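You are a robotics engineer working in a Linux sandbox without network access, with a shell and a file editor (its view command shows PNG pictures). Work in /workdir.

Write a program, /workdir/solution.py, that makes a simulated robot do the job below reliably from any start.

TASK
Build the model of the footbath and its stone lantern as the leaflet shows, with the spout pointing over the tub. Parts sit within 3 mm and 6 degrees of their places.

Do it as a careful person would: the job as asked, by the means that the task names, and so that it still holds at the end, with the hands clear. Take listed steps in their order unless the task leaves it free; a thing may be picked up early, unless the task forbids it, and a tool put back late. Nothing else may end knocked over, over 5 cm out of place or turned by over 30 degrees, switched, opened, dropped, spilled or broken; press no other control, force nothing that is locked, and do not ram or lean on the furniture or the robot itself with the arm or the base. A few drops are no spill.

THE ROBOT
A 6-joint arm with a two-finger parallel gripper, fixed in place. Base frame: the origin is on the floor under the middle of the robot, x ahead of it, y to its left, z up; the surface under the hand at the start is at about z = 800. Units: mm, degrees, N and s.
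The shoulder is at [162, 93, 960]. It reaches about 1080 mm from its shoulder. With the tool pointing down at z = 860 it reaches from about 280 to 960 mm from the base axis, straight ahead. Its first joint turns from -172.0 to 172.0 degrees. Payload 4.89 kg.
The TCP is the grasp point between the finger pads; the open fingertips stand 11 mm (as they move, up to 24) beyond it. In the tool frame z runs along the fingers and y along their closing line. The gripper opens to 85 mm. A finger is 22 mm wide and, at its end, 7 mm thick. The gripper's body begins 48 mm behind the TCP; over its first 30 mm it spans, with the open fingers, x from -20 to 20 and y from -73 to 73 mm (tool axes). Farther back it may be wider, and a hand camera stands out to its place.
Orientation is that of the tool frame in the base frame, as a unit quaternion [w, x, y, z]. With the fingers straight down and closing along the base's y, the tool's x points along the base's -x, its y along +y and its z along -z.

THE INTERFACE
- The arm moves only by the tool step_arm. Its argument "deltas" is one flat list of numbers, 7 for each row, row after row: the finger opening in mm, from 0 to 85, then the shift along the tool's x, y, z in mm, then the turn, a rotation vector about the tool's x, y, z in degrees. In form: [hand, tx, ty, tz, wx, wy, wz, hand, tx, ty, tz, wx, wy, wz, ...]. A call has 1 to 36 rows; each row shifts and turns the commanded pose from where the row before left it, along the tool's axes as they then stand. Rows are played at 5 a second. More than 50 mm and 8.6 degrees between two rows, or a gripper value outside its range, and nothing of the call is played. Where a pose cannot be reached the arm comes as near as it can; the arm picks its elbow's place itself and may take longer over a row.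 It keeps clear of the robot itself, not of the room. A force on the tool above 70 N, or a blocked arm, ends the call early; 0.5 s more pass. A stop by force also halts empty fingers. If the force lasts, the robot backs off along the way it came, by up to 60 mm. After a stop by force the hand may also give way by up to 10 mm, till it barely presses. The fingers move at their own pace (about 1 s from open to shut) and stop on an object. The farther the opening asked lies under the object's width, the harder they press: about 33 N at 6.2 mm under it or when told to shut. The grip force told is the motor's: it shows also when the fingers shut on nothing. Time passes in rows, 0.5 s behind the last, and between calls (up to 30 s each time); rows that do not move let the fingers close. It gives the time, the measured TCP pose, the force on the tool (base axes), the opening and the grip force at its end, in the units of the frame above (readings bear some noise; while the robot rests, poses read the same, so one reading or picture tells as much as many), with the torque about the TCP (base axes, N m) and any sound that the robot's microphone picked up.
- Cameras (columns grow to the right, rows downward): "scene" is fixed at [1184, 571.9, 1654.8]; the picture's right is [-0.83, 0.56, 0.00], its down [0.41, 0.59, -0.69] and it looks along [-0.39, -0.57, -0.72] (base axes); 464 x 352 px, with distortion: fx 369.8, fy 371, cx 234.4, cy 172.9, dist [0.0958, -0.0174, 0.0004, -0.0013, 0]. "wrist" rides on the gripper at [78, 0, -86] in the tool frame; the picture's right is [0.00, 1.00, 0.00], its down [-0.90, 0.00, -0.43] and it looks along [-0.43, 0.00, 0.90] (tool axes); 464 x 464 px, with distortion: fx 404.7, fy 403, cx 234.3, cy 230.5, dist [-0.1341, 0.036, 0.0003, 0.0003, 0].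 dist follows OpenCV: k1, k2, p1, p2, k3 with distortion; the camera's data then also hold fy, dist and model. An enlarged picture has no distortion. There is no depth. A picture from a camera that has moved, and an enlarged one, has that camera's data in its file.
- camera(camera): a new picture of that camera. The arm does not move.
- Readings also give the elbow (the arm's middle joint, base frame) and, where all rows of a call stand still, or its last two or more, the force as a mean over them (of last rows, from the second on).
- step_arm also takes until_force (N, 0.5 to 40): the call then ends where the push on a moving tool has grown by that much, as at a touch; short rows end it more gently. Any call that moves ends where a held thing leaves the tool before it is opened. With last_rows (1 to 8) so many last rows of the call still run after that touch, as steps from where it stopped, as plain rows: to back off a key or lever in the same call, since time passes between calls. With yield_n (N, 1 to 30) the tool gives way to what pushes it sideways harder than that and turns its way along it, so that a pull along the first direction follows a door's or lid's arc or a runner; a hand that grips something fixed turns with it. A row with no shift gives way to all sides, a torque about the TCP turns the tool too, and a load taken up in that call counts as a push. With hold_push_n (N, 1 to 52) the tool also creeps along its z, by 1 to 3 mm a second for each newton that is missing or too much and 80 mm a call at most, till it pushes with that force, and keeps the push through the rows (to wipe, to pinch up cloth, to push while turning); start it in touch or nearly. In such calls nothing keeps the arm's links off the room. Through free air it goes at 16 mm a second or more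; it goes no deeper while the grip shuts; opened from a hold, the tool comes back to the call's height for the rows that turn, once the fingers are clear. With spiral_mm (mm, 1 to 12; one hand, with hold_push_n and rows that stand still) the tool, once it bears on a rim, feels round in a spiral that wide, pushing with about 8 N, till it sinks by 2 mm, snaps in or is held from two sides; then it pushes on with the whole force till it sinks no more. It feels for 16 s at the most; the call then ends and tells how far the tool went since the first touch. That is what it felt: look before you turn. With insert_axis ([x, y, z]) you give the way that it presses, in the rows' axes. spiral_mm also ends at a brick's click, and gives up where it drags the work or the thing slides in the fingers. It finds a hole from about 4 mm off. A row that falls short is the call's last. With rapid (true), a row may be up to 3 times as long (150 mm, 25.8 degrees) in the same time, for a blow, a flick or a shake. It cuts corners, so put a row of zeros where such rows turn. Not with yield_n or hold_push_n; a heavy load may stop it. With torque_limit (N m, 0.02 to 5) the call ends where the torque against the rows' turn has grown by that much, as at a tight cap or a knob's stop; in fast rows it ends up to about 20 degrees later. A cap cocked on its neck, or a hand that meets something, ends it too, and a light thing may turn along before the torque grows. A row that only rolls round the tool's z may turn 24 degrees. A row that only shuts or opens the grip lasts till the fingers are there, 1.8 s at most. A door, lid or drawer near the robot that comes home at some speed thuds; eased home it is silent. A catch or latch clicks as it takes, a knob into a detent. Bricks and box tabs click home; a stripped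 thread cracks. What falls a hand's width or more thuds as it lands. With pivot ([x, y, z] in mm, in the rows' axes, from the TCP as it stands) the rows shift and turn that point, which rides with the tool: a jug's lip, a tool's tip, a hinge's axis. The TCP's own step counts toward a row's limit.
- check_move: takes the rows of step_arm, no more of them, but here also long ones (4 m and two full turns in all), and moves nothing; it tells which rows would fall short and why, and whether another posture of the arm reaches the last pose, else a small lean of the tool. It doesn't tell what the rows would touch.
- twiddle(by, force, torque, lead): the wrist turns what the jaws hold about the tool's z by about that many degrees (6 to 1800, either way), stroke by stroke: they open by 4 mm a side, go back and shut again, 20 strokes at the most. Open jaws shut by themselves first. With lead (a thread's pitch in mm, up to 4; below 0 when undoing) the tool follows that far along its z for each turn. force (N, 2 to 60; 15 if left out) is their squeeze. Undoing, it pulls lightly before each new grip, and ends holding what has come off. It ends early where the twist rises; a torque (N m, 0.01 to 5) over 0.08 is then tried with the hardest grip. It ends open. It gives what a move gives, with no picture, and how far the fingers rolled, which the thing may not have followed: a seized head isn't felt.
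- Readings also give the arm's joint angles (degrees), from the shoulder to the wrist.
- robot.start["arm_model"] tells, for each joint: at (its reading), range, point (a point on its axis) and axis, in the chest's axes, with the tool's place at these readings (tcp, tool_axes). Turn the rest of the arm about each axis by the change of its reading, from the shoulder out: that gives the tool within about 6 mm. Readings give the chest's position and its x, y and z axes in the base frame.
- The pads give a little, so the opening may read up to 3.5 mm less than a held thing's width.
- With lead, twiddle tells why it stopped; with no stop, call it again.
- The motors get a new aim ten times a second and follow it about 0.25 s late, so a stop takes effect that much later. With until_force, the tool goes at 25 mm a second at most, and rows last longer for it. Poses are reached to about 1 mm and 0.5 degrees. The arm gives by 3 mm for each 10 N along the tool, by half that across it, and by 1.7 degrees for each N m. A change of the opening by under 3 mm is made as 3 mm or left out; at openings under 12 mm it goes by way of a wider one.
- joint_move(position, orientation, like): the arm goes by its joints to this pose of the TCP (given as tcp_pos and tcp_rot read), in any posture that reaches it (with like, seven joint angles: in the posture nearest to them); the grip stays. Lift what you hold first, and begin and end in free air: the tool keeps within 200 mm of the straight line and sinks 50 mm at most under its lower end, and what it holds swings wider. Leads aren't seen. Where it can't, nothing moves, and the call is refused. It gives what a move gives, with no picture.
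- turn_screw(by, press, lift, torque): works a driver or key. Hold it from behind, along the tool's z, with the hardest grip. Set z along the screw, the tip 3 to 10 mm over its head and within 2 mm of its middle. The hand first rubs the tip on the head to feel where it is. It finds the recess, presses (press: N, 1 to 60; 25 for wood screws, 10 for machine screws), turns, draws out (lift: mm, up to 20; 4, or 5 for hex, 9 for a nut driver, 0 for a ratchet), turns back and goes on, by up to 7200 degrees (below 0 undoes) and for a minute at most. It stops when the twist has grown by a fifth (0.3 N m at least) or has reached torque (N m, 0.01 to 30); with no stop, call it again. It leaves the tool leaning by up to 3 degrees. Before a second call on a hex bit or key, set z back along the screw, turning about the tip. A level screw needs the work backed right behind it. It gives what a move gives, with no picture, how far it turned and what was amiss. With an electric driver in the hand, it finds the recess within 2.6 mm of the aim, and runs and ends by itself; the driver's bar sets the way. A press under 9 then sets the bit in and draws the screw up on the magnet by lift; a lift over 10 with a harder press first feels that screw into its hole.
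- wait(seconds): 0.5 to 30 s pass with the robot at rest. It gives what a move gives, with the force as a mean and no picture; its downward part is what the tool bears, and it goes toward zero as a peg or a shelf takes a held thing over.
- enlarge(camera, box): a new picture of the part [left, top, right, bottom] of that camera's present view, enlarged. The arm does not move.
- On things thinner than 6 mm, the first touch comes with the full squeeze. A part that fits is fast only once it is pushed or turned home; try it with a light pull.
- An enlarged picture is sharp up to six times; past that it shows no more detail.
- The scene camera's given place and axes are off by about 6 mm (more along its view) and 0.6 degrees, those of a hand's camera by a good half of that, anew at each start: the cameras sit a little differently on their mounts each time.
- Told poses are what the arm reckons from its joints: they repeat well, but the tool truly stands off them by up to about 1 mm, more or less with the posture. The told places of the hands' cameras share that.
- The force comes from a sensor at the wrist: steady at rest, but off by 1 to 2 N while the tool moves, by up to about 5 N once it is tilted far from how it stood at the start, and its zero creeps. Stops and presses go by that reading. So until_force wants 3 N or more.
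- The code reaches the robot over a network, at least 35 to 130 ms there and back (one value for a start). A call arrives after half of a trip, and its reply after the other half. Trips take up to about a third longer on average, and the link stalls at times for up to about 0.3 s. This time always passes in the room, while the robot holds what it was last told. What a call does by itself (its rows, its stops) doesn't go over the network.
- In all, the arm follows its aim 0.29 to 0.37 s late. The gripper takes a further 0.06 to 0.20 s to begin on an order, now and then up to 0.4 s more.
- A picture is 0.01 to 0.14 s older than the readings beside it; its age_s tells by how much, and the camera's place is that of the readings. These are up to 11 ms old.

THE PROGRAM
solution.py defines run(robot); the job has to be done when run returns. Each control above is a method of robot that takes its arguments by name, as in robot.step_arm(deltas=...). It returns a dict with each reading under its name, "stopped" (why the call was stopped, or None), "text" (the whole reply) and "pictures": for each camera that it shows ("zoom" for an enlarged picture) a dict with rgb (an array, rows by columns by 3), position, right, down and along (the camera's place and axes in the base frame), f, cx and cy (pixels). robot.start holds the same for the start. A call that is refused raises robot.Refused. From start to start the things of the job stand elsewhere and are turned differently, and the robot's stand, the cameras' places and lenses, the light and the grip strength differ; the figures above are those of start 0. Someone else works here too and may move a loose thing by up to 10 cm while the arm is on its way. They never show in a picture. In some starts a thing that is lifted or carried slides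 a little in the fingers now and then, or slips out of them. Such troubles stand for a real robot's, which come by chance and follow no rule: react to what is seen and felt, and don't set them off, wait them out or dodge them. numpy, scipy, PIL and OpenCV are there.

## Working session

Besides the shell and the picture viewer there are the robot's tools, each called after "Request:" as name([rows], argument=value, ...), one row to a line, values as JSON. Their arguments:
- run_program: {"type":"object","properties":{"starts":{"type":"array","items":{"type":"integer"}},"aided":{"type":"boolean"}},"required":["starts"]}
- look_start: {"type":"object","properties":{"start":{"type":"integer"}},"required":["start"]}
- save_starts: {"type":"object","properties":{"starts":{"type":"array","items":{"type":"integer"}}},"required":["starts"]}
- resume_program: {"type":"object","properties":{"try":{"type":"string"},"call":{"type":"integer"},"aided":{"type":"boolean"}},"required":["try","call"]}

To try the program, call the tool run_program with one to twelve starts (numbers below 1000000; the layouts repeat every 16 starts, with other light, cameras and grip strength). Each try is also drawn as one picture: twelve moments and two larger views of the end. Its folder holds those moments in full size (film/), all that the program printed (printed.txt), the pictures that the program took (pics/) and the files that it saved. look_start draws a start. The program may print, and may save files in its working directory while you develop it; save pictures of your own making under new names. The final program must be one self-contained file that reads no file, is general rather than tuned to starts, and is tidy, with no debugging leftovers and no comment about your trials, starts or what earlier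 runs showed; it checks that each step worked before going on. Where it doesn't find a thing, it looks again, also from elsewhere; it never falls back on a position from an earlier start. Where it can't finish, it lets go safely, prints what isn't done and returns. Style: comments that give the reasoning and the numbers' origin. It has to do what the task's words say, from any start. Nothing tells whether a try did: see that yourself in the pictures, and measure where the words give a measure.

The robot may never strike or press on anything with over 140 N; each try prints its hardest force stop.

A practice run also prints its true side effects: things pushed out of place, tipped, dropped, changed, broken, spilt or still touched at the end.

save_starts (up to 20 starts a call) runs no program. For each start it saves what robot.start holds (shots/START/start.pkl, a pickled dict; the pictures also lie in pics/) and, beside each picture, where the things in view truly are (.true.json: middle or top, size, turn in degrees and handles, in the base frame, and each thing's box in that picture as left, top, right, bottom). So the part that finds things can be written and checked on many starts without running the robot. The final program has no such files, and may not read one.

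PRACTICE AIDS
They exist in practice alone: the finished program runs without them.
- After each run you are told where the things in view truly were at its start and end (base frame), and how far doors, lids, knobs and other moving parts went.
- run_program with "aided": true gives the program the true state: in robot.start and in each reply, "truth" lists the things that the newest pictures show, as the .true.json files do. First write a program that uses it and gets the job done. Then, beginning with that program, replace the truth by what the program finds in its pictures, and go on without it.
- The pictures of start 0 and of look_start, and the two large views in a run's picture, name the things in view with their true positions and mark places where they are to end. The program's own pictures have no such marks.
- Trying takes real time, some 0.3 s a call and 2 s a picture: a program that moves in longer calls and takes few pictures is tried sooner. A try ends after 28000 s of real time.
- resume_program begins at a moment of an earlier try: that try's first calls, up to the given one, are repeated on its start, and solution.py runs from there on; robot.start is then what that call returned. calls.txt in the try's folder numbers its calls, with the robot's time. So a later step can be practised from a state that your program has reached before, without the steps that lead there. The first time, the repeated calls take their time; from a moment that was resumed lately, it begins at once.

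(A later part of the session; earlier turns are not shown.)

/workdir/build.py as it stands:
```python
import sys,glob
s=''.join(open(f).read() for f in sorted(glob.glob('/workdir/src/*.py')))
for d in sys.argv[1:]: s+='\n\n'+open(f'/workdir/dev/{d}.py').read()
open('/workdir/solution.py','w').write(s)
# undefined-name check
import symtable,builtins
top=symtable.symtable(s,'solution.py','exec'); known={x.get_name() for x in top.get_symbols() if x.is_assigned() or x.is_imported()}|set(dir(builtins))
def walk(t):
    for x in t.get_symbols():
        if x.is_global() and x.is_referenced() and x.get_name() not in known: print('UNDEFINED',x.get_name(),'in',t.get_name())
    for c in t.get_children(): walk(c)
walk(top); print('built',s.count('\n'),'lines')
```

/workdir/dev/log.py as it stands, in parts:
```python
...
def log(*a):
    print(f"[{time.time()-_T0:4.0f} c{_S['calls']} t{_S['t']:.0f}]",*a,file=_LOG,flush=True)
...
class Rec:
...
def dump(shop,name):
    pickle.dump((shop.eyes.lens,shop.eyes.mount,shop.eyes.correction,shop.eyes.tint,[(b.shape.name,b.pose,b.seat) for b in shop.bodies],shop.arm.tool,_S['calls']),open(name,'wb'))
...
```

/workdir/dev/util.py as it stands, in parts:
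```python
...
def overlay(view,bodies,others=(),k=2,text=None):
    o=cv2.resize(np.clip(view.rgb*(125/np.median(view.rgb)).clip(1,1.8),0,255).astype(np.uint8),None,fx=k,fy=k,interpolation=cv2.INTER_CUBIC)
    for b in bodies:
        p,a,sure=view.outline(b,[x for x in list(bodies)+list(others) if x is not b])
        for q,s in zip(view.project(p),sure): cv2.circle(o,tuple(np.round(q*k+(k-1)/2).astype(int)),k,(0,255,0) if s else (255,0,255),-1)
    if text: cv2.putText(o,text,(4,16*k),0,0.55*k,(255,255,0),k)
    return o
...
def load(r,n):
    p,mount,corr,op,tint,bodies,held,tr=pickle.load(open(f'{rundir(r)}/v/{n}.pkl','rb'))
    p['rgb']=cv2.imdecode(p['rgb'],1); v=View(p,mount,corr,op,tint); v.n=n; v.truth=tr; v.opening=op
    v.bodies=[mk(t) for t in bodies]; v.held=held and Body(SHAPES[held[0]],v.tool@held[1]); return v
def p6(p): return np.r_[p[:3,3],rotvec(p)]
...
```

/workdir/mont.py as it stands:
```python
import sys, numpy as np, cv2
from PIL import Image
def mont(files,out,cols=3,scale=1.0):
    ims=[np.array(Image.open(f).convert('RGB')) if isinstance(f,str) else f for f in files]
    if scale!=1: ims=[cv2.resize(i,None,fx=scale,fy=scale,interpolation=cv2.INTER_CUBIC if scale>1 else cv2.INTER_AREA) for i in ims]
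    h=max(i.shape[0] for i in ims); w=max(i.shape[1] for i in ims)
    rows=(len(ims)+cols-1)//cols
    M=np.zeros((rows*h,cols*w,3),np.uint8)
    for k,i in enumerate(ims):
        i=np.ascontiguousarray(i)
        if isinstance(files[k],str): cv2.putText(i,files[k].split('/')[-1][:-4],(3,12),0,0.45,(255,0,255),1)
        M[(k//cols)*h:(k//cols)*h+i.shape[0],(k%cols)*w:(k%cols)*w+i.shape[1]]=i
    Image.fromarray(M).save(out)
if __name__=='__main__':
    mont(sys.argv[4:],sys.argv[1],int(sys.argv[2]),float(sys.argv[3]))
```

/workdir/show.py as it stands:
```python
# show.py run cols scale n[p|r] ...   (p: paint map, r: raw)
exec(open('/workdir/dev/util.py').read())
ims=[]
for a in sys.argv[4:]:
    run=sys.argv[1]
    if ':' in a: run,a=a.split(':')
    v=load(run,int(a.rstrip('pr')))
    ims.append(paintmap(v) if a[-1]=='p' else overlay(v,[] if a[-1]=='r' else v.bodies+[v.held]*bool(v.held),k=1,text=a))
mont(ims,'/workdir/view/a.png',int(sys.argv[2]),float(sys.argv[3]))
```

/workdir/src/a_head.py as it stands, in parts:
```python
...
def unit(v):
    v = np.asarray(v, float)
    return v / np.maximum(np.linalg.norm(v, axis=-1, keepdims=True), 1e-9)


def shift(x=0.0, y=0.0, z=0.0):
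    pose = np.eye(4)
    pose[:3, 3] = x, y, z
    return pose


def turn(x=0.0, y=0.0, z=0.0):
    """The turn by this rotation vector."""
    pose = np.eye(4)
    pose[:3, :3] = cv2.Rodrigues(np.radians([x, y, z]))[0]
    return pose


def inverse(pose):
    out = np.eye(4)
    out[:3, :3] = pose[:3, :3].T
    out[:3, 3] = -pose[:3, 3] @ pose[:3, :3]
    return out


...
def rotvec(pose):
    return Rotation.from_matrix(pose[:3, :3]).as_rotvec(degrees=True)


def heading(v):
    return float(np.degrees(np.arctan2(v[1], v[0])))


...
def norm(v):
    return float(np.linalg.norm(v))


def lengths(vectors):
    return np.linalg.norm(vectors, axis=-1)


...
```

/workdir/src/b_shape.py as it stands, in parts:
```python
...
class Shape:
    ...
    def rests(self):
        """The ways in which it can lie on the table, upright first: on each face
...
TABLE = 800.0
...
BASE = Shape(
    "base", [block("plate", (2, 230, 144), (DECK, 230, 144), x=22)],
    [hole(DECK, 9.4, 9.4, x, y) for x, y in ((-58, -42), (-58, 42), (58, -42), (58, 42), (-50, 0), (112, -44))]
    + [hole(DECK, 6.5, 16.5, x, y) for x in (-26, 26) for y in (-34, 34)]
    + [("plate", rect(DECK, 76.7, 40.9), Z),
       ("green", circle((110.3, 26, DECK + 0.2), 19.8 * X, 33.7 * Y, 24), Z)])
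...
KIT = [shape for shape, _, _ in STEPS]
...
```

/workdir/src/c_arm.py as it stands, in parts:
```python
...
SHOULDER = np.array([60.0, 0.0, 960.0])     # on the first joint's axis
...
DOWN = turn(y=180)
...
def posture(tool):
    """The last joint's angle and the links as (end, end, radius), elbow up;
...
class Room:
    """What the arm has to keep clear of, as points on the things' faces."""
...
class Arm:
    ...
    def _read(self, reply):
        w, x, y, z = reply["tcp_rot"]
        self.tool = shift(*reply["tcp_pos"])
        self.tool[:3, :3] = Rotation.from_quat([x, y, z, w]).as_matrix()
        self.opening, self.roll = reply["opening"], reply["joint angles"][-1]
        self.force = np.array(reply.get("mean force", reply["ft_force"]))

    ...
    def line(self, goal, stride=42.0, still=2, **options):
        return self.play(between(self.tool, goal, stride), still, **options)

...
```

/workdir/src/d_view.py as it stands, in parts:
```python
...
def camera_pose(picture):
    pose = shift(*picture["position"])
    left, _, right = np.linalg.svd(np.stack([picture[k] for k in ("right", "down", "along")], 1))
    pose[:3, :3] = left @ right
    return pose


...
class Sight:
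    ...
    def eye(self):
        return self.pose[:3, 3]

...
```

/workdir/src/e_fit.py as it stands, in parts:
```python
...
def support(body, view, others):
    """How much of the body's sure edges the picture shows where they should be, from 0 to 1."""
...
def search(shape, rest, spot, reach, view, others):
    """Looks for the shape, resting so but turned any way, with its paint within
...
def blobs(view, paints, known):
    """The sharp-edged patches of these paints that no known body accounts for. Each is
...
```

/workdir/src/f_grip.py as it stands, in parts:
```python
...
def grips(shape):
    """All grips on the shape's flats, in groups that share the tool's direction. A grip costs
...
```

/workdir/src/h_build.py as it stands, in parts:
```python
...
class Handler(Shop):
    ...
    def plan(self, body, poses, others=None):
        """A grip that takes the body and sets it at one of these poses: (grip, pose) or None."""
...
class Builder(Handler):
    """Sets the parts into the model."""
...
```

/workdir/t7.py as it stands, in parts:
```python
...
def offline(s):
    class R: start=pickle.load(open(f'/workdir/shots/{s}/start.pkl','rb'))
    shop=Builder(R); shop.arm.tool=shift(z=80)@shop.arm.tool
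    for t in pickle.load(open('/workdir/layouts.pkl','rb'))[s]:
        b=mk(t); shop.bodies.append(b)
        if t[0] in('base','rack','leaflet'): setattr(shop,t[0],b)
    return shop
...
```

Request:
resume_program(try="021_start13", call=161, aided=true)

```text
start 13: the program ran to its end; ended at 429 s after 129 calls; force stops 0; side effects: fb bench0 is still touched; picture: runs/023_start13/film.png
truly, at the start (base frame, mm): model tub middle [909.0, 115.0, 808.0], turned 86.0 degrees; model bench middle [897.0, -185.0, 813.0], turned -2.0 degrees; model bench middle [620.0, -41.0, 813.0], turned 106.0 degrees; model post middle [744.0, -435.0, 855.0], turned 92.0 degrees; model post middle [742.0, -385.0, 855.0], turned 92.0 degrees; model post middle [740.0, -335.0, 855.0], turned 92.0 degrees; model post middle [738.0, -285.0, 855.0], turned 92.0 degrees; bamboo spout middle [723.0, -524.0, 820.0], turned 120.0 degrees; short beam middle [816.0, 149.0, 805.0], turned 87.0 degrees; white gable middle [788.0, -408.0, 833.0], turned 92.0 degrees; short beam middle [870.0, -40.0, 805.0], turned -88.0 degrees; white gable middle [784.0, -308.0, 833.0], turned 92.0 degrees; long beam middle [772.0, 379.0, 805.0], turned 90.0 degrees; long beam middle [881.0, 360.0, 805.0], turned 55.0 degrees; long beam middle [805.0, 335.0, 805.0], turned 90.0 degrees; model roof middle [625.0, 343.0, 827.0], turned 100.0 degrees
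truly, at the end (base frame, mm): model tub middle [725.0, -62.0, 820.0], turned 90.0 degrees; model bench middle [721.0, -10.0, 941.0], turned 90.0 degrees; model bench middle [692.0, -62.0, 825.0], turned 90.0 degrees; model post middle [744.0, -435.0, 855.0], turned 92.0 degrees; model post middle [742.0, -385.0, 855.0], turned 92.0 degrees; model post middle [740.0, -335.0, 855.0], turned 92.0 degrees; model post middle [738.0, -285.0, 855.0], turned 92.0 degrees; bamboo spout middle [726.0, -102.0, 828.0], turned 90.0 degrees; short beam middle [816.0, 149.0, 805.0], turned 87.0 degrees; white gable middle [788.0, -408.0, 833.0], turned 92.0 degrees; short beam middle [870.0, -40.0, 805.0], turned -88.0 degrees; white gable middle [784.0, -308.0, 833.0], turned 92.0 degrees; long beam middle [772.0, 379.0, 805.0], turned 90.0 degrees; long beam middle [881.0, 360.0, 805.0], turned 55.0 degrees; long beam middle [805.0, 335.0, 805.0], turned 90.0 degrees; model roof middle [625.0, 343.0, 827.0], turned 100.0 degrees
0 mean [-0.18  0.01  0.05  0.1 ] sd [0.29 0.26 0.54 0.35]
1 mean [ 0.13 -0.06 -0.29  0.18] sd [0.3  0.35 0.57 0.41]
2 mean [ 0.35  0.03 -0.44 -0.3 ] sd [0.3  0.19 0.64 0.24]
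0 mean [ 0.06  0.19  0.14 -0.07] sd [0.34 0.37 0.27 0.2 ]
1 mean [ 0.35 -0.18 -0.66  0.18] sd [0.29 0.35 0.48 0.56]
2 mean [ 0.12 -0.01  0.15  0.18] sd [0.31 0.53 0.61 0.9 ]
```

```bash
cd /workdir && export OMP_NUM_THREADS=1 OPENBLAS_NUM_THREADS=1
cat > t16.py <<'E'
exec(open('/workdir/dev/util.py').read())
ims=[]
for n in (1,9):
    v=load('021_start2',n)
    tones = v.tones[v.tones[..., 2] > np.percentile(v.tones[..., 2], 30)]; order = np.argsort(tones[:, 0] - tones[:, 1]); v.tint = np.median(tones[order[len(order) * 7 // 10:len(order) * 9 // 10], :2], 0)
    for p,a in blobs(v,{'green'},[]):
        if a>1200:
            s,b=search(BASE,BASE.rests[0],p.mean(0),8,v,[]); print(s,support(b,v,[]),a); ims.append(overlay(v,[b],k=1))
for r in ('021_start12','021_start1'):
    n=max(int(f.split('/')[-1][:-4]) for f in glob.glob(f'runs/{r}/v/*')); v=load(r,n); ims.append(v.rgb); print([t for t in v.truth if 'bench' in t['name']])
    ims.append(cv2.imread(sorted(glob.glob(f'runs/{r}/pics/*scene.png'))[-1])[...,::-1])
mont(ims,'view/a.png',3,1)
E
python3 t16.py; for s in 12 1; do awk '/STEP 3/,0' runs/021_start$s/log.txt | cut -c1-230 | head -12; done
```

```text
0.5575091885095896 0.5575091885095896 1878.358775511675
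0.5934905052935846 0.5934905052935846 1850.2750089386827
[{'name': 'model bench', 'centre': [749.0, -93.0, 826.0], 'size': [70.0, 16.0, 25.0], 'yaw': -71.0, 'tilt': 90, 'foot_top_z': [818.0, 834.0]}, {'name': 'model bench', 'centre': [641.0, -62.0, 825.0], 'size': [70.0, 16.0, 25.0], 'yaw': 90.0, 'tilt': 0, 'foot_top_z': [812.0, 837.0]}]
[{'name': 'model bench', 'centre': [641.0, -12.0, 825.0], 'size': [70.0, 16.0, 25.0], 'yaw': -90.0, 'tilt': 0, 'foot_top_z': [812.0, 837.0]}, {'name': 'model bench', 'centre': [591.0, -367.0, 808.0], 'size': [70.0, 16.0, 25.0], 'yaw': 76.0, 'tilt': 90, 'foot_top_z': [800.0, 816.0]}]
[ 133 c105 t172] STEP 3 bench
[ 133 c105 t172] plan bench [ 870.77 -190.47  800.  ] yaw 86.7 up [ 0. -0.  1.] ('w 70.0 at [ 0.    1.37 31.4 ] dir [ 0.   -0.13 -0.99] cost 1.28 rolls', [-20, -18]) 0.2s
[ 135 c107 t175]   track v52 1.00 bench [ 870.77 -190.68  799.99] yaw 86.7 up [ 0. -0.  1.] moved [-0.  -0.2 -0. ]
[ 135 c107 t175] plan bench [ 870.77 -190.68  799.99] yaw 86.7 up [ 0. -0.  1.] ('w 70.0 at [ 0.    1.37 31.4 ] dir [ 0.   -0.13 -0.99] cost 1.28 rolls', [-20, -18]) 0.2s
[ 137 c109 t181]     step_arm 8 {'until_force': 5} -> - tcp [ 869.  -190.3  830.8] F [ 0.04 -0.03  0.43] op 79.1 []
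[ 138 c110 t181]   track v53 0.98 bench [ 870.81 -190.92  800.13] yaw 86.7 up [ 0. -0.  1.] moved [ 0.04 -0.25  0.14]
[ 141 c112 t185] took; opening 69.9 held vs grip [-0.44  0.   -0.48  0.   -0.17  0.  ]
[ 143 c113 t188]     step_arm 11 {} -> stopped in row 8: the held thing left the tool tcp [707.2 -61.6 896.4] F [-0.3 -0.1  1. ] op 62.1 []
[ 143 c113 t188] TROUBLE it left the fingers
[ 144 c115 t188] [{'name': 'model tub', 'centre': [675.0, -62.0, 820.0], 'size': [76.0, 40.0, 17.0], 'yaw': 90.0, 'tilt': 0, 'foot_top_z': [812.0, 829.0]}, {'name': 'model bench', 'centre': [749.0, -93.0, 826.0], 'size': [70.0, 16
[ 178 c144 t209] STEP 3 bench
[ 178 c144 t209] plan bench [ 560.75 -422.93  799.99] yaw 63.0 up [ 0. -0.  1.] ('w 70.0 at [ 0.    0.   32.54] dir [ 0.  0. -1.] cost 1.26 rolls', [-25, -13]) 0.2s
[ 181 c146 t214]   track v56 0.92 bench [ 561.45 -423.35  799.95] yaw 63.1 up [ 0. -0.  1.] moved [ 0.7  -0.42 -0.04]
[ 181 c146 t214] plan bench [ 561.45 -423.35  799.95] yaw 63.1 up [ 0. -0.  1.] ('w 70.0 at [ 0.    0.   32.54] dir [ 0.  0. -1.] cost 1.26 rolls', [-25, -13]) 0.2s
[ 184 c148 t219]     step_arm 8 {'until_force': 5} -> - tcp [ 560.8 -422.8  832. ] F [-0.41  0.57  0.88] op 78.7 []
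[ 184 c149 t219]   track v57 0.90 bench [ 561.64 -423.5   800.  ] yaw 63.1 up [0. 0. 1.] moved [ 0.19 -0.14  0.04]
[ 189 c151 t224] took; opening 69.9 held vs grip [-1.06  0.   -0.25  0.   -0.22  0.  ]
[ 191 c152 t226]     step_arm 17 {} -> stopped in row 7: the held thing left the tool tcp [ 615.9 -268.7  930.5] F [-1.   0.3 -0.1] op 61.9 []
[ 191 c152 t226] TROUBLE it left the fingers
[ 192 c154 t226] [{'name': 'model tub', 'centre': [675.0, -13.0, 820.0], 'size': [76.0, 40.0, 17.0], 'yaw': 90.0, 'tilt': 0, 'foot_top_z': [812.0, 829.0]}, {'name': 'model bench', 'centre': [641.0, -12.0, 825.0], 'size': [70.0, 16
```

View /workdir/view/a.png

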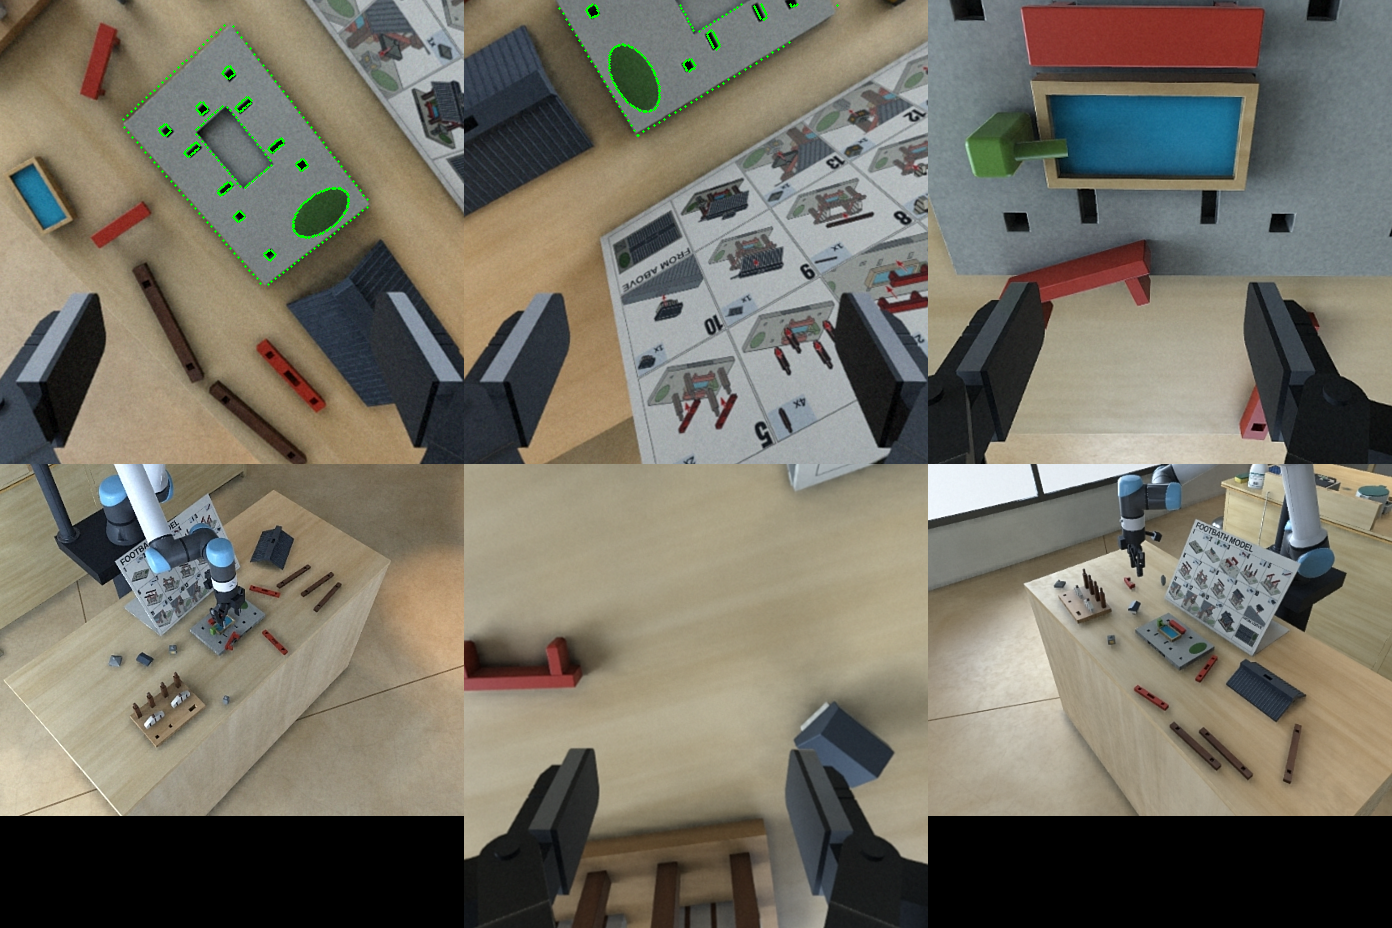

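```bash
cd /workdir && for r in runs/014_start1 runs/015_start1 runs/020* runs/021*; do echo $r; awk '/STEP/{s=$0; sub(/.*STEP/,"",s)} /plan/{p=$0; sub(/.*\(.w/,"w",p); sub(/cost.*/,"",p)} /took/{if (s ~ /tub|bench/) print "  ",s,p} /left the tool/{print "     DROP",s}' $r/log.txt; done; python3 - <<'E'
import re,glob
for f in sorted(glob.glob('/workdir/runs/021*/log.txt')):
    for l in open(f):
        if 'STEP' in l: s=l.split('STEP')[1].strip()
        if 'took' in l: a=[float(x) for x in re.findall(r'grip \[(.*?)\]',l)[0].split()]
        if 'inhand' in l:
            b=[float(x) for x in re.findall(r'v\d+ \[(.*?)\]',l)[0].split()]; sup=float(re.findall(r'sup (\S+)',l)[0])
            if max(abs(x-y) for x,y in zip(a,b))>0.9 or sup<.85: print(f[14:25],s,l[l.index('inhand'):].strip()[:140])
            a=b
E
```

```text
runs/014_start1
    0 tub w 40.0 at [ 0.    0.   33.55] dir [ 0.  0. -1.] 
    2 bench w 70.0 at [ 0.    0.   32.54] dir [ 0.  0. -1.] 
    3 bench w 70.0 at [ 0.    0.   32.54] dir [ 0.  0. -1.] 
runs/015_start1
runs/020_start12
    0 tub w 40.0 at [ 0.    0.   33.55] dir [ 0.  0. -1.] 
    2 bench w 70.0 at [ 0.    0.   32.54] dir [ 0.  0. -1.] 
runs/020_start13
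    0 tub w 40.0 at [ 0.    0.   33.55] dir [ 0.  0. -1.] 
runs/020_start14
     DROP  0 tub
runs/020_start17
    0 tub w 76.0 at [ 0.    0.   25.06] dir [ 0.  0. -1.] 
    2 bench w 70.0 at [ 0.    0.   32.54] dir [ 0.  0. -1.] 
    3 bench w 70.0 at [ 0.    0.   32.54] dir [ 0.  0. -1.] 
runs/020_start2
    0 tub w 40.0 at [ 0.    0.   34.55] dir [ 0.  0. -1.] 
runs/020_start5
    0 tub w 40.0 at [ 0.    0.   33.55] dir [ 0.  0. -1.] 
    2 bench w 70.0 at [ 0.    0.   32.54] dir [ 0.  0. -1.] 
    3 bench w 16.0 at [ 0.  0. 44.] dir [ 0.  0. -1.] 
runs/021_start1
    0 tub w 40.0 at [ 0.    0.   33.55] dir [ 0.  0. -1.] 
    2 bench w 70.0 at [ 0.    0.   32.54] dir [ 0.  0. -1.] 
    3 bench w 70.0 at [ 0.    0.   32.54] dir [ 0.  0. -1.] 
     DROP  3 bench
runs/021_start12
    0 tub w 40.0 at [ 0.    0.   33.55] dir [ 0.  0. -1.] 
    2 bench w 70.0 at [ 0.    0.   32.54] dir [ 0.  0. -1.] 
    3 bench w 70.0 at [ 0.    1.37 31.4 ] dir [ 0.   -0.13 -0.99] 
     DROP  3 bench
runs/021_start13
    0 tub w 40.0 at [ 0.    0.   33.55] dir [ 0.  0. -1.] 
    2 bench w 70.0 at [ 0.   -2.94 31.98] dir [ 0.    0.26 -0.97] 
    3 bench w 16.0 at [ 0.  0. 44.] dir [ 0.  0. -1.] 
runs/021_start2
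runs/021_start5
    0 tub w 40.0 at [ 0.    0.   33.55] dir [ 0.  0. -1.] 
    2 bench w 70.0 at [ 0.    0.   32.54] dir [ 0.  0. -1.] 
    3 bench w 16.0 at [ 0.  0. 44.] dir [ 0.  0. -1.] 
021_start1/ 0 tub inhand v34 [ 1.4   0.03 -0.4  -0.01 -0.23  0.23] sup 0.97 TRUE off [ 0.7 -0.3  0.4] tilt 1 (mine 1) 0.3s
021_start12 1 spout inhand v42 [ 1.44  0.03  1.75 -0.02 -0.35 -0.21] sup 0.99 TRUE off [1.6 2.3 1.8] tilt 1 (mine 1) 0.1s
021_start13 0 tub inhand v37 [ 1.11  0.14 -0.6  -0.   -0.19  0.15] sup 0.99 TRUE off [-0.5 -1.7  0.2] tilt 0 (mine 0) 0.0s
021_start13 4 post inhand v73 [ 1.9   0.04 -0.68 -0.22 -0.1   0.14] sup 0.97 TRUE off [ 0.  -2.2 -0.1] tilt 0 (mine 0) 0.0s
021_start13 5 post inhand v79 [ 2.    0.05 -0.39 -0.19 -0.1   0.14] sup 0.94 TRUE off [-1.1 -1.7 -0.1] tilt 1 (mine 1) 0.0s
021_start13 6 post inhand v87 [ 0.71 -0.01  0.18 -0.27 -0.35  0.15] sup 0.90 TRUE off [-1.  -1.8  0.4] tilt 1 (mine 1) 0.0s
021_start13 7 post inhand v93 [ 0.57  0.02  0.48 -0.24  0.06  0.13] sup 0.92 TRUE off [-1.1 -1.7  0. ] tilt 0 (mine 0) 0.0s
021_start13 8 short beam inhand v101 [ 0.58  0.2   0.25  0.   -0.41  0.28] sup 0.97 TRUE off [-0.  -1.3  0.4] tilt 0 (mine 0) 0.0s
021_start13 14 long beam inhand v137 [ 0.86  0.14 -0.58  0.   -0.26  0.15] sup 0.97 TRUE off [ 0.1 -1.2  0.4] tilt 1 (mine 0) 0.3s
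021_start13 15 roof inhand v143 [-1.83  0.27  0.51 -0.06 -0.29  0.05] sup 0.84 TRUE off [-0.3 -3.6  0.3] tilt 1 (mine 0) 0.3s
021_start13 15 roof inhand v145 [-1.71  0.41  0.5  -0.03 -0.3  -0.02] sup 0.84 TRUE off [ 0.4 -4.2  0.4] tilt 0 (mine 0) 0.3s
021_start13 15 roof inhand v146 [-1.7   0.46  0.49 -0.   -0.31 -0.01] sup 0.84 TRUE off [-0.4 -4.   0.4] tilt 0 (mine 0) 0.3s
021_start13 15 roof inhand v147 [ 0.88  0.44  0.49  0.01 -1.78 -0.1 ] sup 0.95 TRUE off [-0.1 -1.1  0.8] tilt 2 (mine 1) 0.3s
021_start13 17 stone pillar inhand v157 [ 0.62  0.07 -2.08 -0.01 -0.1   0.06] sup 0.93 None 0.2s
021_start5/ 0 tub inhand v64 [-0.32  0.04  0.49 -0.01 -0.39 -0.  ] sup 0.95 TRUE off [-1.  -1.4  0.1] tilt 0 (mine 0) 0.0s
021_start5/ 2 bench inhand v78 [-1.94  0.07  0.84  0.    2.2  -0.06] sup 0.98 TRUE off [-0.6 -0.5  1.7] tilt 0 (mine 2) 0.2s
021_start5/ 3 bench inhand v82 [-1.24  0.1   0.26  0.    0.25  0.01] sup 0.97 TRUE off [-0.4 -2.   0.3] tilt 1 (mine 0) 0.0s
021_start5/ 4 post inhand v92 [-1.46 -0.05 -0.27 -0.23  0.16  0.12] sup 0.97 TRUE off [ 0.5 -1.4  0.6] tilt 0 (mine 0) 0.2s
021_start5/ 5 post inhand v98 [-1.51 -0.09  0.03 -0.26  0.15  0.13] sup 0.96 TRUE off [-0.2 -1.9  0.4] tilt 1 (mine 1) 0.2s
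021_start5/ 6 post inhand v105 [-1.62 -0.09 -0.26 -0.3   0.67  0.17] sup 0.97 TRUE off [ 0.1 -1.1  1. ] tilt 0 (mine 0) 0.2s
021_start5/ 7 post inhand v112 [-1.99 -0.14  0.51 -0.23  0.18  0.13] sup 0.92 TRUE off [ 0.1 -1.6  0.2] tilt 1 (mine 1) 0.0s
021_start5/ 9 short beam inhand v125 [-1.53  0.07  0.22 -0.    0.14 -0.07] sup 0.99 TRUE off [ 0.8 -0.9  0.2] tilt 0 (mine 0) 0.0s
021_start5/ 10 long beam inhand v131 [-1.46  0.07  1.19  0.   -1.19 -0.01] sup 0.96 TRUE off [ 0.3 -1.7  1.6] tilt 0 (mine 1) 0.3s
021_start5/ 11 long beam inhand v137 [-1.13  0.11  0.13  0.   -0.89  0.  ] sup 0.93 TRUE off [-0.1 -1.5  1. ] tilt 1 (mine 1) 0.3s
021_start5/ 11 long beam inhand v139 [-1.25  0.12  1.55  0.   -0.78 -0.01] sup 0.97 TRUE off [-0.  -1.4  1.1] tilt 1 (mine 0) 0.3s
021_start5/ 12 gable inhand v143 [-0.48  0.01  6.02  0.06 -0.47 -0.17] sup 0.97 TRUE off [-1.4 -1.   0.1] tilt 1 (mine 0) 0.3s
021_start5/ 13 gable inhand v149 [-1.34  0.19 -0.07  0.02 -0.31 -0.16] sup 0.99 TRUE off [ 0.3 -1.1  0.2] tilt 1 (mine 0) 0.3s
021_start5/ 14 long beam inhand v155 [-1.41  0.1   1.83  0.   -0.39 -0.03] sup 0.99 TRUE off [-0.5 -1.9  1.1] tilt 0 (mine 1) 0.2s
021_start5/ 18 light box inhand v179 [-0.41 -0.12 -0.26 -0.03  0.66  0.09] sup 0.93 None 0.2s
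021_start5/ 19 stone hat inhand v185 [-1.14  0.08  0.37  0.01 -0.12 -0.07] sup 0.94 None 0.0s
```

```bash
cd /workdir && export OMP_NUM_THREADS=1 OPENBLAS_NUM_THREADS=1; cat > t17.py <<'E'
exec(open('/workdir/dev/util.py').read())
import re
for r in ('021_start13','021_start5'):
    L=open(f'runs/{r}/log.txt').read().split('\n'); print(r)
    for i,l in enumerate(L):
        if "'until_force': 5" in l and 'track' in L[i+1] and i<len(L)*.6:
            tcp=np.array([float(x) for x in re.findall(r'tcp \[(.*?)\]',l)[0].split()]); n=int(re.findall(r'v(\d+)',L[i+1])[0]); v=load(r,n)
            print(n,(v.tool[:3,3]-tcp),L[i+1].split()[6:7],L[i+1].split('moved')[1],L[i+2].split('grip')[1][:22],re.findall(r'v\d+ (\[.*?\])',L[i+3])[0][:22])
E
python3 t17.py; python3 show.py 021_start13 3 1 71 72 73
```

```text
021_start13
36 [0.65 0.9  0.13] ['0.97']  [0.03 0.04 0.09]  [ 0.2   0.   -0.62  0 [ 1.11  0.14 -0.6  -0.
48 [0.56 1.52 0.06] ['1.00']  [-0.23  0.44  0.  ]  [-0.87  0.    0.43  0 [-0.19  0.07  0.46 -0.
54 [ 0.73  0.04 -0.16] ['1.00']  [ 0.42  0.08 -0.03]  [-0.47  0.    0.25  0 [ 0.15  0.1   0.31 -0.
60 [-0.   -0.2   0.37] ['0.99']  [ 0.05 -0.2   0.13]  [-0.26  0.   -0.2   0 [-0.14  0.14 -0.25  0.
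72 [0.93 0.93 0.37] ['0.97']  [ 0.1  -0.04  0.05]  [ 0.79  0.   -0.74  0 [ 1.9   0.04 -0.68 -0.
78 [0.75 1.16 0.19] ['1.00']  [-0.02 -0.01  0.05]  [ 0.81  0.   -0.45  0 [ 2.    0.05 -0.39 -0.
86 [0.92 1.11 0.22] ['1.00']  [0.2  0.21 0.07]  [-0.22  0.    0.13  0 [ 0.71 -0.01  0.18 -0.
92 [0.99 1.07 0.09] ['0.94']  [0.26 0.33 0.06]  [-0.35  0.    0.44  0 [ 0.57  0.02  0.48 -0.
100 [ 0.94  1.14 -0.18] ['0.98']  [0.3  0.22 0.09]  [-0.34  0.    0.28  0 [ 0.58  0.2   0.25  0.
106 [ 0.95  0.63 -0.14] ['0.99']  [ 0.15 -0.34  0.08]  [0.52 0.   0.03 0.    [ 1.12  0.14 -0.02  0.
021_start5
63 [ 0.08  1.51 -0.5 ] ['0.92']  [ 0.06  0.16 -0.08]  [ 0.85  0.    0.51  0 [-0.32  0.04  0.49 -0.
69 [-0.54  1.07 -0.21] ['0.98']  [-0.11 -0.05 -0.09]  [-0.12  0.   -0.59  0 [-0.93  0.19 -0.6  -0.
75 [ 1.24  0.96 -0.15] ['0.88']  [-0.02 -0.43 -0.04]  [-0.02  0.   -0.21 -0 [-0.6   0.   -0.22  0.
81 [ 0.32  1.67 -0.27] ['1.00']  [ 0.43  0.4  -0.07]  [-0.13  0.    0.32  0 [-1.24  0.1   0.26  0.
91 [ 0.34  1.12 -0.28] ['1.00']  [ 0.35  0.21 -0.08]  [ 0.22  0.   -0.37  0 [-1.46 -0.05 -0.27 -0.
97 [ 0.27  1.52 -0.53] ['0.99']  [ 0.39  0.36 -0.1 ]  [0.42 0.   0.05 0.    [-1.51 -0.09  0.03 -0.
104 [ 0.07  1.35 -0.27] ['1.00']  [ 0.28  0.12 -0.07]  [ 0.33  0.   -0.47  0 [-1.62 -0.09 -0.26 -0.
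111 [ 0.11  1.25 -0.15] ['0.95']  [ 0.28  0.33 -0.06]  [-0.67  0.    0.6   0 [-1.99 -0.14  0.51 -0.
118 [ 1.26  1.11 -0.08] ['0.97']  [ 0.33  0.03 -0.06]  [ 0.07  0.   -0.05  0 [-0.65  0.04 -0.05 -0.
```

View /workdir/view/a.png

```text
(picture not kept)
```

```bash
cd /workdir && export OMP_NUM_THREADS=1 OPENBLAS_NUM_THREADS=1; cat > dev/bias.py <<'E'
def run(robot):
    robot=Rec(robot); shop=Builder(robot); arm=shop.arm; T=shift(z=90)@arm.tool; D=[(arm.tool,camera_pose(shop.eyes.lens),arm.tool)]; rng=np.random.default_rng(1)
    arm.line(T); s=-1 if arm.roll>0 else 1
    for k in range(10):
        arm.line(shift(*rng.uniform(-20,20,3))@T@turn(*rng.uniform(-15,15,2))@turn(z=s*20*k),still=3); a=arm.tool
        r=robot.camera(camera='wrist'); arm._read(r); D.append((arm.tool,camera_pose(r['pictures']['wrist']),a))
    print(r['tcp_pos'],r['tcp_rot'],r['pictures']['wrist']['position'],r['pictures']['wrist']['along'],list(robot.enlarge(camera='wrist',box=[0,0,100,100])))
    pickle.dump(D,open('bias.pkl','wb'))
E
python3 build.py log bias
```

```text
built 1578 lines
```

Request:
run_program(starts=[13], aided=true)

```text
start 13: the program crashed; ended at 4 s after 3 calls; force stops 0; side effects: none; picture: runs/024_start13/film.png
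truly, at the start (base frame, mm): model tub middle [909.0, 115.0, 808.0], turned 86.0 degrees; model bench middle [897.0, -185.0, 813.0], turned -2.0 degrees; model bench middle [620.0, -41.0, 813.0], turned 106.0 degrees; model post middle [744.0, -435.0, 855.0], turned 92.0 degrees; model post middle [742.0, -385.0, 855.0], turned 92.0 degrees; model post middle [740.0, -335.0, 855.0], turned 92.0 degrees; model post middle [738.0, -285.0, 855.0], turned 92.0 degrees; bamboo spout middle [723.0, -524.0, 820.0], turned 120.0 degrees; short beam middle [816.0, 149.0, 805.0], turned 87.0 degrees; white gable middle [788.0, -408.0, 833.0], turned 92.0 degrees; short beam middle [870.0, -40.0, 805.0], turned -88.0 degrees; white gable middle [784.0, -308.0, 833.0], turned 92.0 degrees; long beam middle [772.0, 379.0, 805.0], turned 90.0 degrees; long beam middle [881.0, 360.0, 805.0], turned 55.0 degrees; long beam middle [805.0, 335.0, 805.0], turned 90.0 degrees; model roof middle [625.0, 343.0, 827.0], turned 100.0 degrees
truly, at the end (base frame, mm): model tub middle [909.0, 115.0, 808.0], turned 86.0 degrees; model bench middle [897.0, -185.0, 813.0], turned -2.0 degrees; model bench middle [620.0, -41.0, 813.0], turned 106.0 degrees; model post middle [744.0, -435.0, 855.0], turned 92.0 degrees; model post middle [742.0, -385.0, 855.0], turned 92.0 degrees; model post middle [740.0, -335.0, 855.0], turned 92.0 degrees; model post middle [738.0, -285.0, 855.0], turned 92.0 degrees; bamboo spout middle [723.0, -524.0, 820.0], turned 120.0 degrees; short beam middle [816.0, 149.0, 805.0], turned 87.0 degrees; white gable middle [788.0, -408.0, 833.0], turned 92.0 degrees; short beam middle [870.0, -40.0, 805.0], turned -88.0 degrees; white gable middle [784.0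, -308.0, 833.0], turned 92.0 degrees; long beam middle [772.0, 379.0, 805.0], turned 90.0 degrees; long beam middle [881.0, 360.0, 805.0], turned 55.0 degrees; long beam middle [805.0, 335.0, 805.0], turned 90.0 degrees; model roof middle [625.0, 343.0, 827.0], turned 100.0 degrees
Traceback (most recent call last):
  File "solution.py", line 1576, in run
    r=robot.camera(camera='wrist'); arm._read(r); D.append((arm.tool,camera_pose(r['pictures']['wrist']),a))
                                    ~~~~~~~~~^^^
  File "solution.py", line 558, in _read
    w, x, y, z = reply["tcp_rot"]
                 ~~~~~^^^^^^^^^^^
KeyError: 'tcp_rot'
```

```bash
cd /workdir && export OMP_NUM_THREADS=1 OPENBLAS_NUM_THREADS=1; cat > t17.py <<'E'
exec(open('/workdir/dev/util.py').read())
D=pickle.load(open(sorted(glob.glob('runs/*/bias.pkl'))[-1],'rb'))
m=inverse(D[0][0])@D[0][1]
for t,c,a in D: v=c@inverse(m); print((v-t)[:3,3],rotvec(v@inverse(t)),'  later:',p6(inverse(a)@t))
A=np.vstack([np.hstack([c[:3,:3],np.eye(3)]) for t,c,a in D]); y=np.concatenate([(t-c)[:3,3] for t,c,a in D]); x=np.linalg.lstsq(A,y,rcond=None)[0]; print(x,(A@x-y).std())
E
python3 t17.py
```

```text
Traceback (most recent call last):
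  File "/workdir/t17.py", line 2, in <module>
    D=pickle.load(open(sorted(glob.glob('runs/*/bias.pkl'))[-1],'rb'))
                       ~~~~~~~~~~~~~~~~~~~~~~~~~~~~~~~~~~~~^^^^
IndexError: list index out of range
```

```bash
cd /workdir && sed -i "s/r=robot.camera(camera='wrist'); arm._read(r);/r=robot.camera(camera='wrist'); arm.rest();/; s/print(r\['tcp_pos'\],r\['tcp_rot'\],/print(/" dev/bias.py && python3 build.py log bias
```

```text
built 1578 lines
```

Request:
run_program(starts=[13], aided=true)

```text
start 13: the program ran to its end; ended at 35 s after 32 calls; force stops 0; side effects: none; picture: runs/025_start13/film.png
truly, at the start (base frame, mm): model tub middle [909.0, 115.0, 808.0], turned 86.0 degrees; model bench middle [897.0, -185.0, 813.0], turned -2.0 degrees; model bench middle [620.0, -41.0, 813.0], turned 106.0 degrees; model post middle [744.0, -435.0, 855.0], turned 92.0 degrees; model post middle [742.0, -385.0, 855.0], turned 92.0 degrees; model post middle [740.0, -335.0, 855.0], turned 92.0 degrees; model post middle [738.0, -285.0, 855.0], turned 92.0 degrees; bamboo spout middle [723.0, -524.0, 820.0], turned 120.0 degrees; short beam middle [816.0, 149.0, 805.0], turned 87.0 degrees; white gable middle [788.0, -408.0, 833.0], turned 92.0 degrees; short beam middle [870.0, -40.0, 805.0], turned -88.0 degrees; white gable middle [784.0, -308.0, 833.0], turned 92.0 degrees; long beam middle [772.0, 379.0, 805.0], turned 90.0 degrees; long beam middle [881.0, 360.0, 805.0], turned 55.0 degrees; long beam middle [805.0, 335.0, 805.0], turned 90.0 degrees; model roof middle [625.0, 343.0, 827.0], turned 100.0 degrees
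truly, at the end (base frame, mm): model tub middle [909.0, 115.0, 808.0], turned 86.0 degrees; model bench middle [897.0, -185.0, 813.0], turned -2.0 degrees; model bench middle [620.0, -41.0, 813.0], turned 106.0 degrees; model post middle [744.0, -435.0, 855.0], turned 92.0 degrees; model post middle [742.0, -385.0, 855.0], turned 92.0 degrees; model post middle [740.0, -335.0, 855.0], turned 92.0 degrees; model post middle [738.0, -285.0, 855.0], turned 92.0 degrees; bamboo spout middle [723.0, -524.0, 820.0], turned 120.0 degrees; short beam middle [816.0, 149.0, 805.0], turned 87.0 degrees; white gable middle [788.0, -408.0, 833.0], turned 92.0 degrees; short beam middle [870.0, -40.0, 805.0], turned -88.0 degrees; white gable middle [784.0, -308.0, 833.0], turned 92.0 degrees; long beam middle [772.0, 379.0, 805.0], turned 90.0 degrees; long beam middle [881.0, 360.0, 805.0], turned 55.0 degrees; long beam middle [805.0, 335.0, 805.0], turned 90.0 degrees; model roof middle [625.0, 343.0, 827.0], turned 100.0 degrees
[ 594.4  112.7 1290.5] [-0.57  0.16 -0.8 ] ['stopped', 'text', '3.94 times; it has an f, cx and cy of its own', 'truth', 'pictures']
```

```bash
cd /workdir && export OMP_NUM_THREADS=1 OPENBLAS_NUM_THREADS=1; python3 t17.py
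```

```text
[-0.  0.  0.] [0. 0. 0.]   later: [0. 0. 0. 0. 0. 0.]
[ 0.32 -0.1   0.26] [ 0.05 -0.03  0.03]   later: [0. 0. 0. 0. 0. 0.]
[-0.59 -0.25  0.24] [0.05 0.03 0.03]   later: [0. 0. 0. 0. 0. 0.]
[-0.36 -0.05 -0.01] [ 0.02 -0.03  0.03]   later: [ 0.08 -0.06 -0.01  0.    0.    0.  ]
[-1.15  0.18 -0.05] [ 0.09 -0.09 -0.01]   later: [0. 0. 0. 0. 0. 0.]
[-0.87  0.64  0.39] [-0.   -0.1   0.04]   later: [0. 0. 0. 0. 0. 0.]
[-0.74  0.87  0.46] [-0.02 -0.1  -0.02]   later: [-0.01  0.03  0.1   0.07 -0.1  -0.07]
[-0.89  1.16  0.22] [-0.08 -0.05  0.05]   later: [0. 0. 0. 0. 0. 0.]
[-1.12  1.29  0.03] [-0.13 -0.01 -0.06]   later: [0. 0. 0. 0. 0. 0.]
[-0.53  1.99  0.16] [-0.05  0.07 -0.03]   later: [0. 0. 0. 0. 0. 0.]
[-0.18  1.52  0.48] [-0.1   0.01  0.01]   later: [ 0.02  0.02  0.1  -0.11 -0.    0.01]
[  0.11  32.31 110.71   0.07  -0.84   0.41] 0.15594716925815774
```

```bash
cd /workdir && export OMP_NUM_THREADS=1 OPENBLAS_NUM_THREADS=1
cat > t18.py <<'E'
import sys; sys.argv=sys.argv[:1]
exec(open('t7.py').read())
def marg(room,tool):
    f=posture(tool)
    if not f: return -99
    m=99
    for a,b,r in f[1]:
        o=room.tall-a; o-=np.clip(o@(b-a)/((b-a)@(b-a)),0,1)[:,None]*(b-a); m=min(m,min(lengths(o).min(),a[2]-TABLE,b[2]-TABLE)-r)
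    return m
for s in range(16):
    shop=offline(s); room=Room(shop.bodies); out=[]
    for b in shop.bodies:
        if b.shape in KIT and norm((b.middle-SHOULDER)[:2])>800 and not shop.plan(b,[b.pose]):
            o=unit((b.middle-SHOULDER)*(1,1,0)); p=b.middle+o*20; p[2]=TABLE+max(8,b.shape.height-8)
            best=max((marg(room,shift(*p)@turn(z=heading(o)+az)@turn(y=-lean)@DOWN@shift(z=-24)),lean,az) for lean in range(0,76,5) for az in range(-90,91,15))
            out.append(f'{b.shape.name} r{norm((b.middle-SHOULDER)[:2]):.0f} margin {best[0]:.0f} lean {best[1]} az {best[2]}')
    print(s,out)
E
python3 t18.py
```

```text
0 ['stone hat r959 margin -8 lean 35 az -15', 'spout r993 margin -26 lean 45 az 30', 'gable r883 margin 29 lean 15 az 30', 'long beam r890 margin 48 lean 25 az 15']
1 ['stone hat r920 margin 26 lean 40 az 15', 'gable r840 margin 39 lean 10 az -15']
2 ['spout r854 margin 9 lean 35 az 15']
3 ['steam vent r937 margin 4 lean 45 az 30', 'stone pillar r1028 margin -57 lean 50 az -30', 'gable r883 margin 10 lean 35 az 30', 'gable r821 margin 24 lean 20 az 15']
4 ['spout r969 margin 9 lean 45 az 15', 'gable r871 margin 33 lean 15 az -30']
5 []
6 ['stone hat r978 margin 6 lean 45 az 15', 'gable r919 margin 25 lean 20 az 15', 'gable r880 margin 25 lean 20 az 60', 'long beam r894 margin 29 lean 20 az 15']
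7 ['bench r977 margin -21 lean 45 az 30', 'gable r883 margin 32 lean 15 az -15']
8 ['steam vent r885 margin -11 lean 35 az 15']
9 ['stone pillar r900 margin 54 lean 50 az 45', 'bench r951 margin -10 lean 30 az -15', 'gable r885 margin 23 lean 15 az -30']
10 ['stone hat r935 margin -6 lean 25 az -15', 'stone pillar r993 margin -14 lean 55 az 15', 'gable r893 margin 27 lean 15 az 45', 'gable r836 margin 37 lean 10 az -60']
11 ['stone pillar r976 margin -3 lean 40 az 15', 'gable r894 margin 31 lean 15 az 15']
12 ['gable r849 margin 32 lean 15 az -15']
13 ['gable r835 margin 45 lean 5 az -15', 'long beam r807 margin 64 lean 15 az 60']
14 ['gable r827 margin 31 lean 20 az -30']
15 ['roof r1024 margin 98 lean 40 az 30']
```

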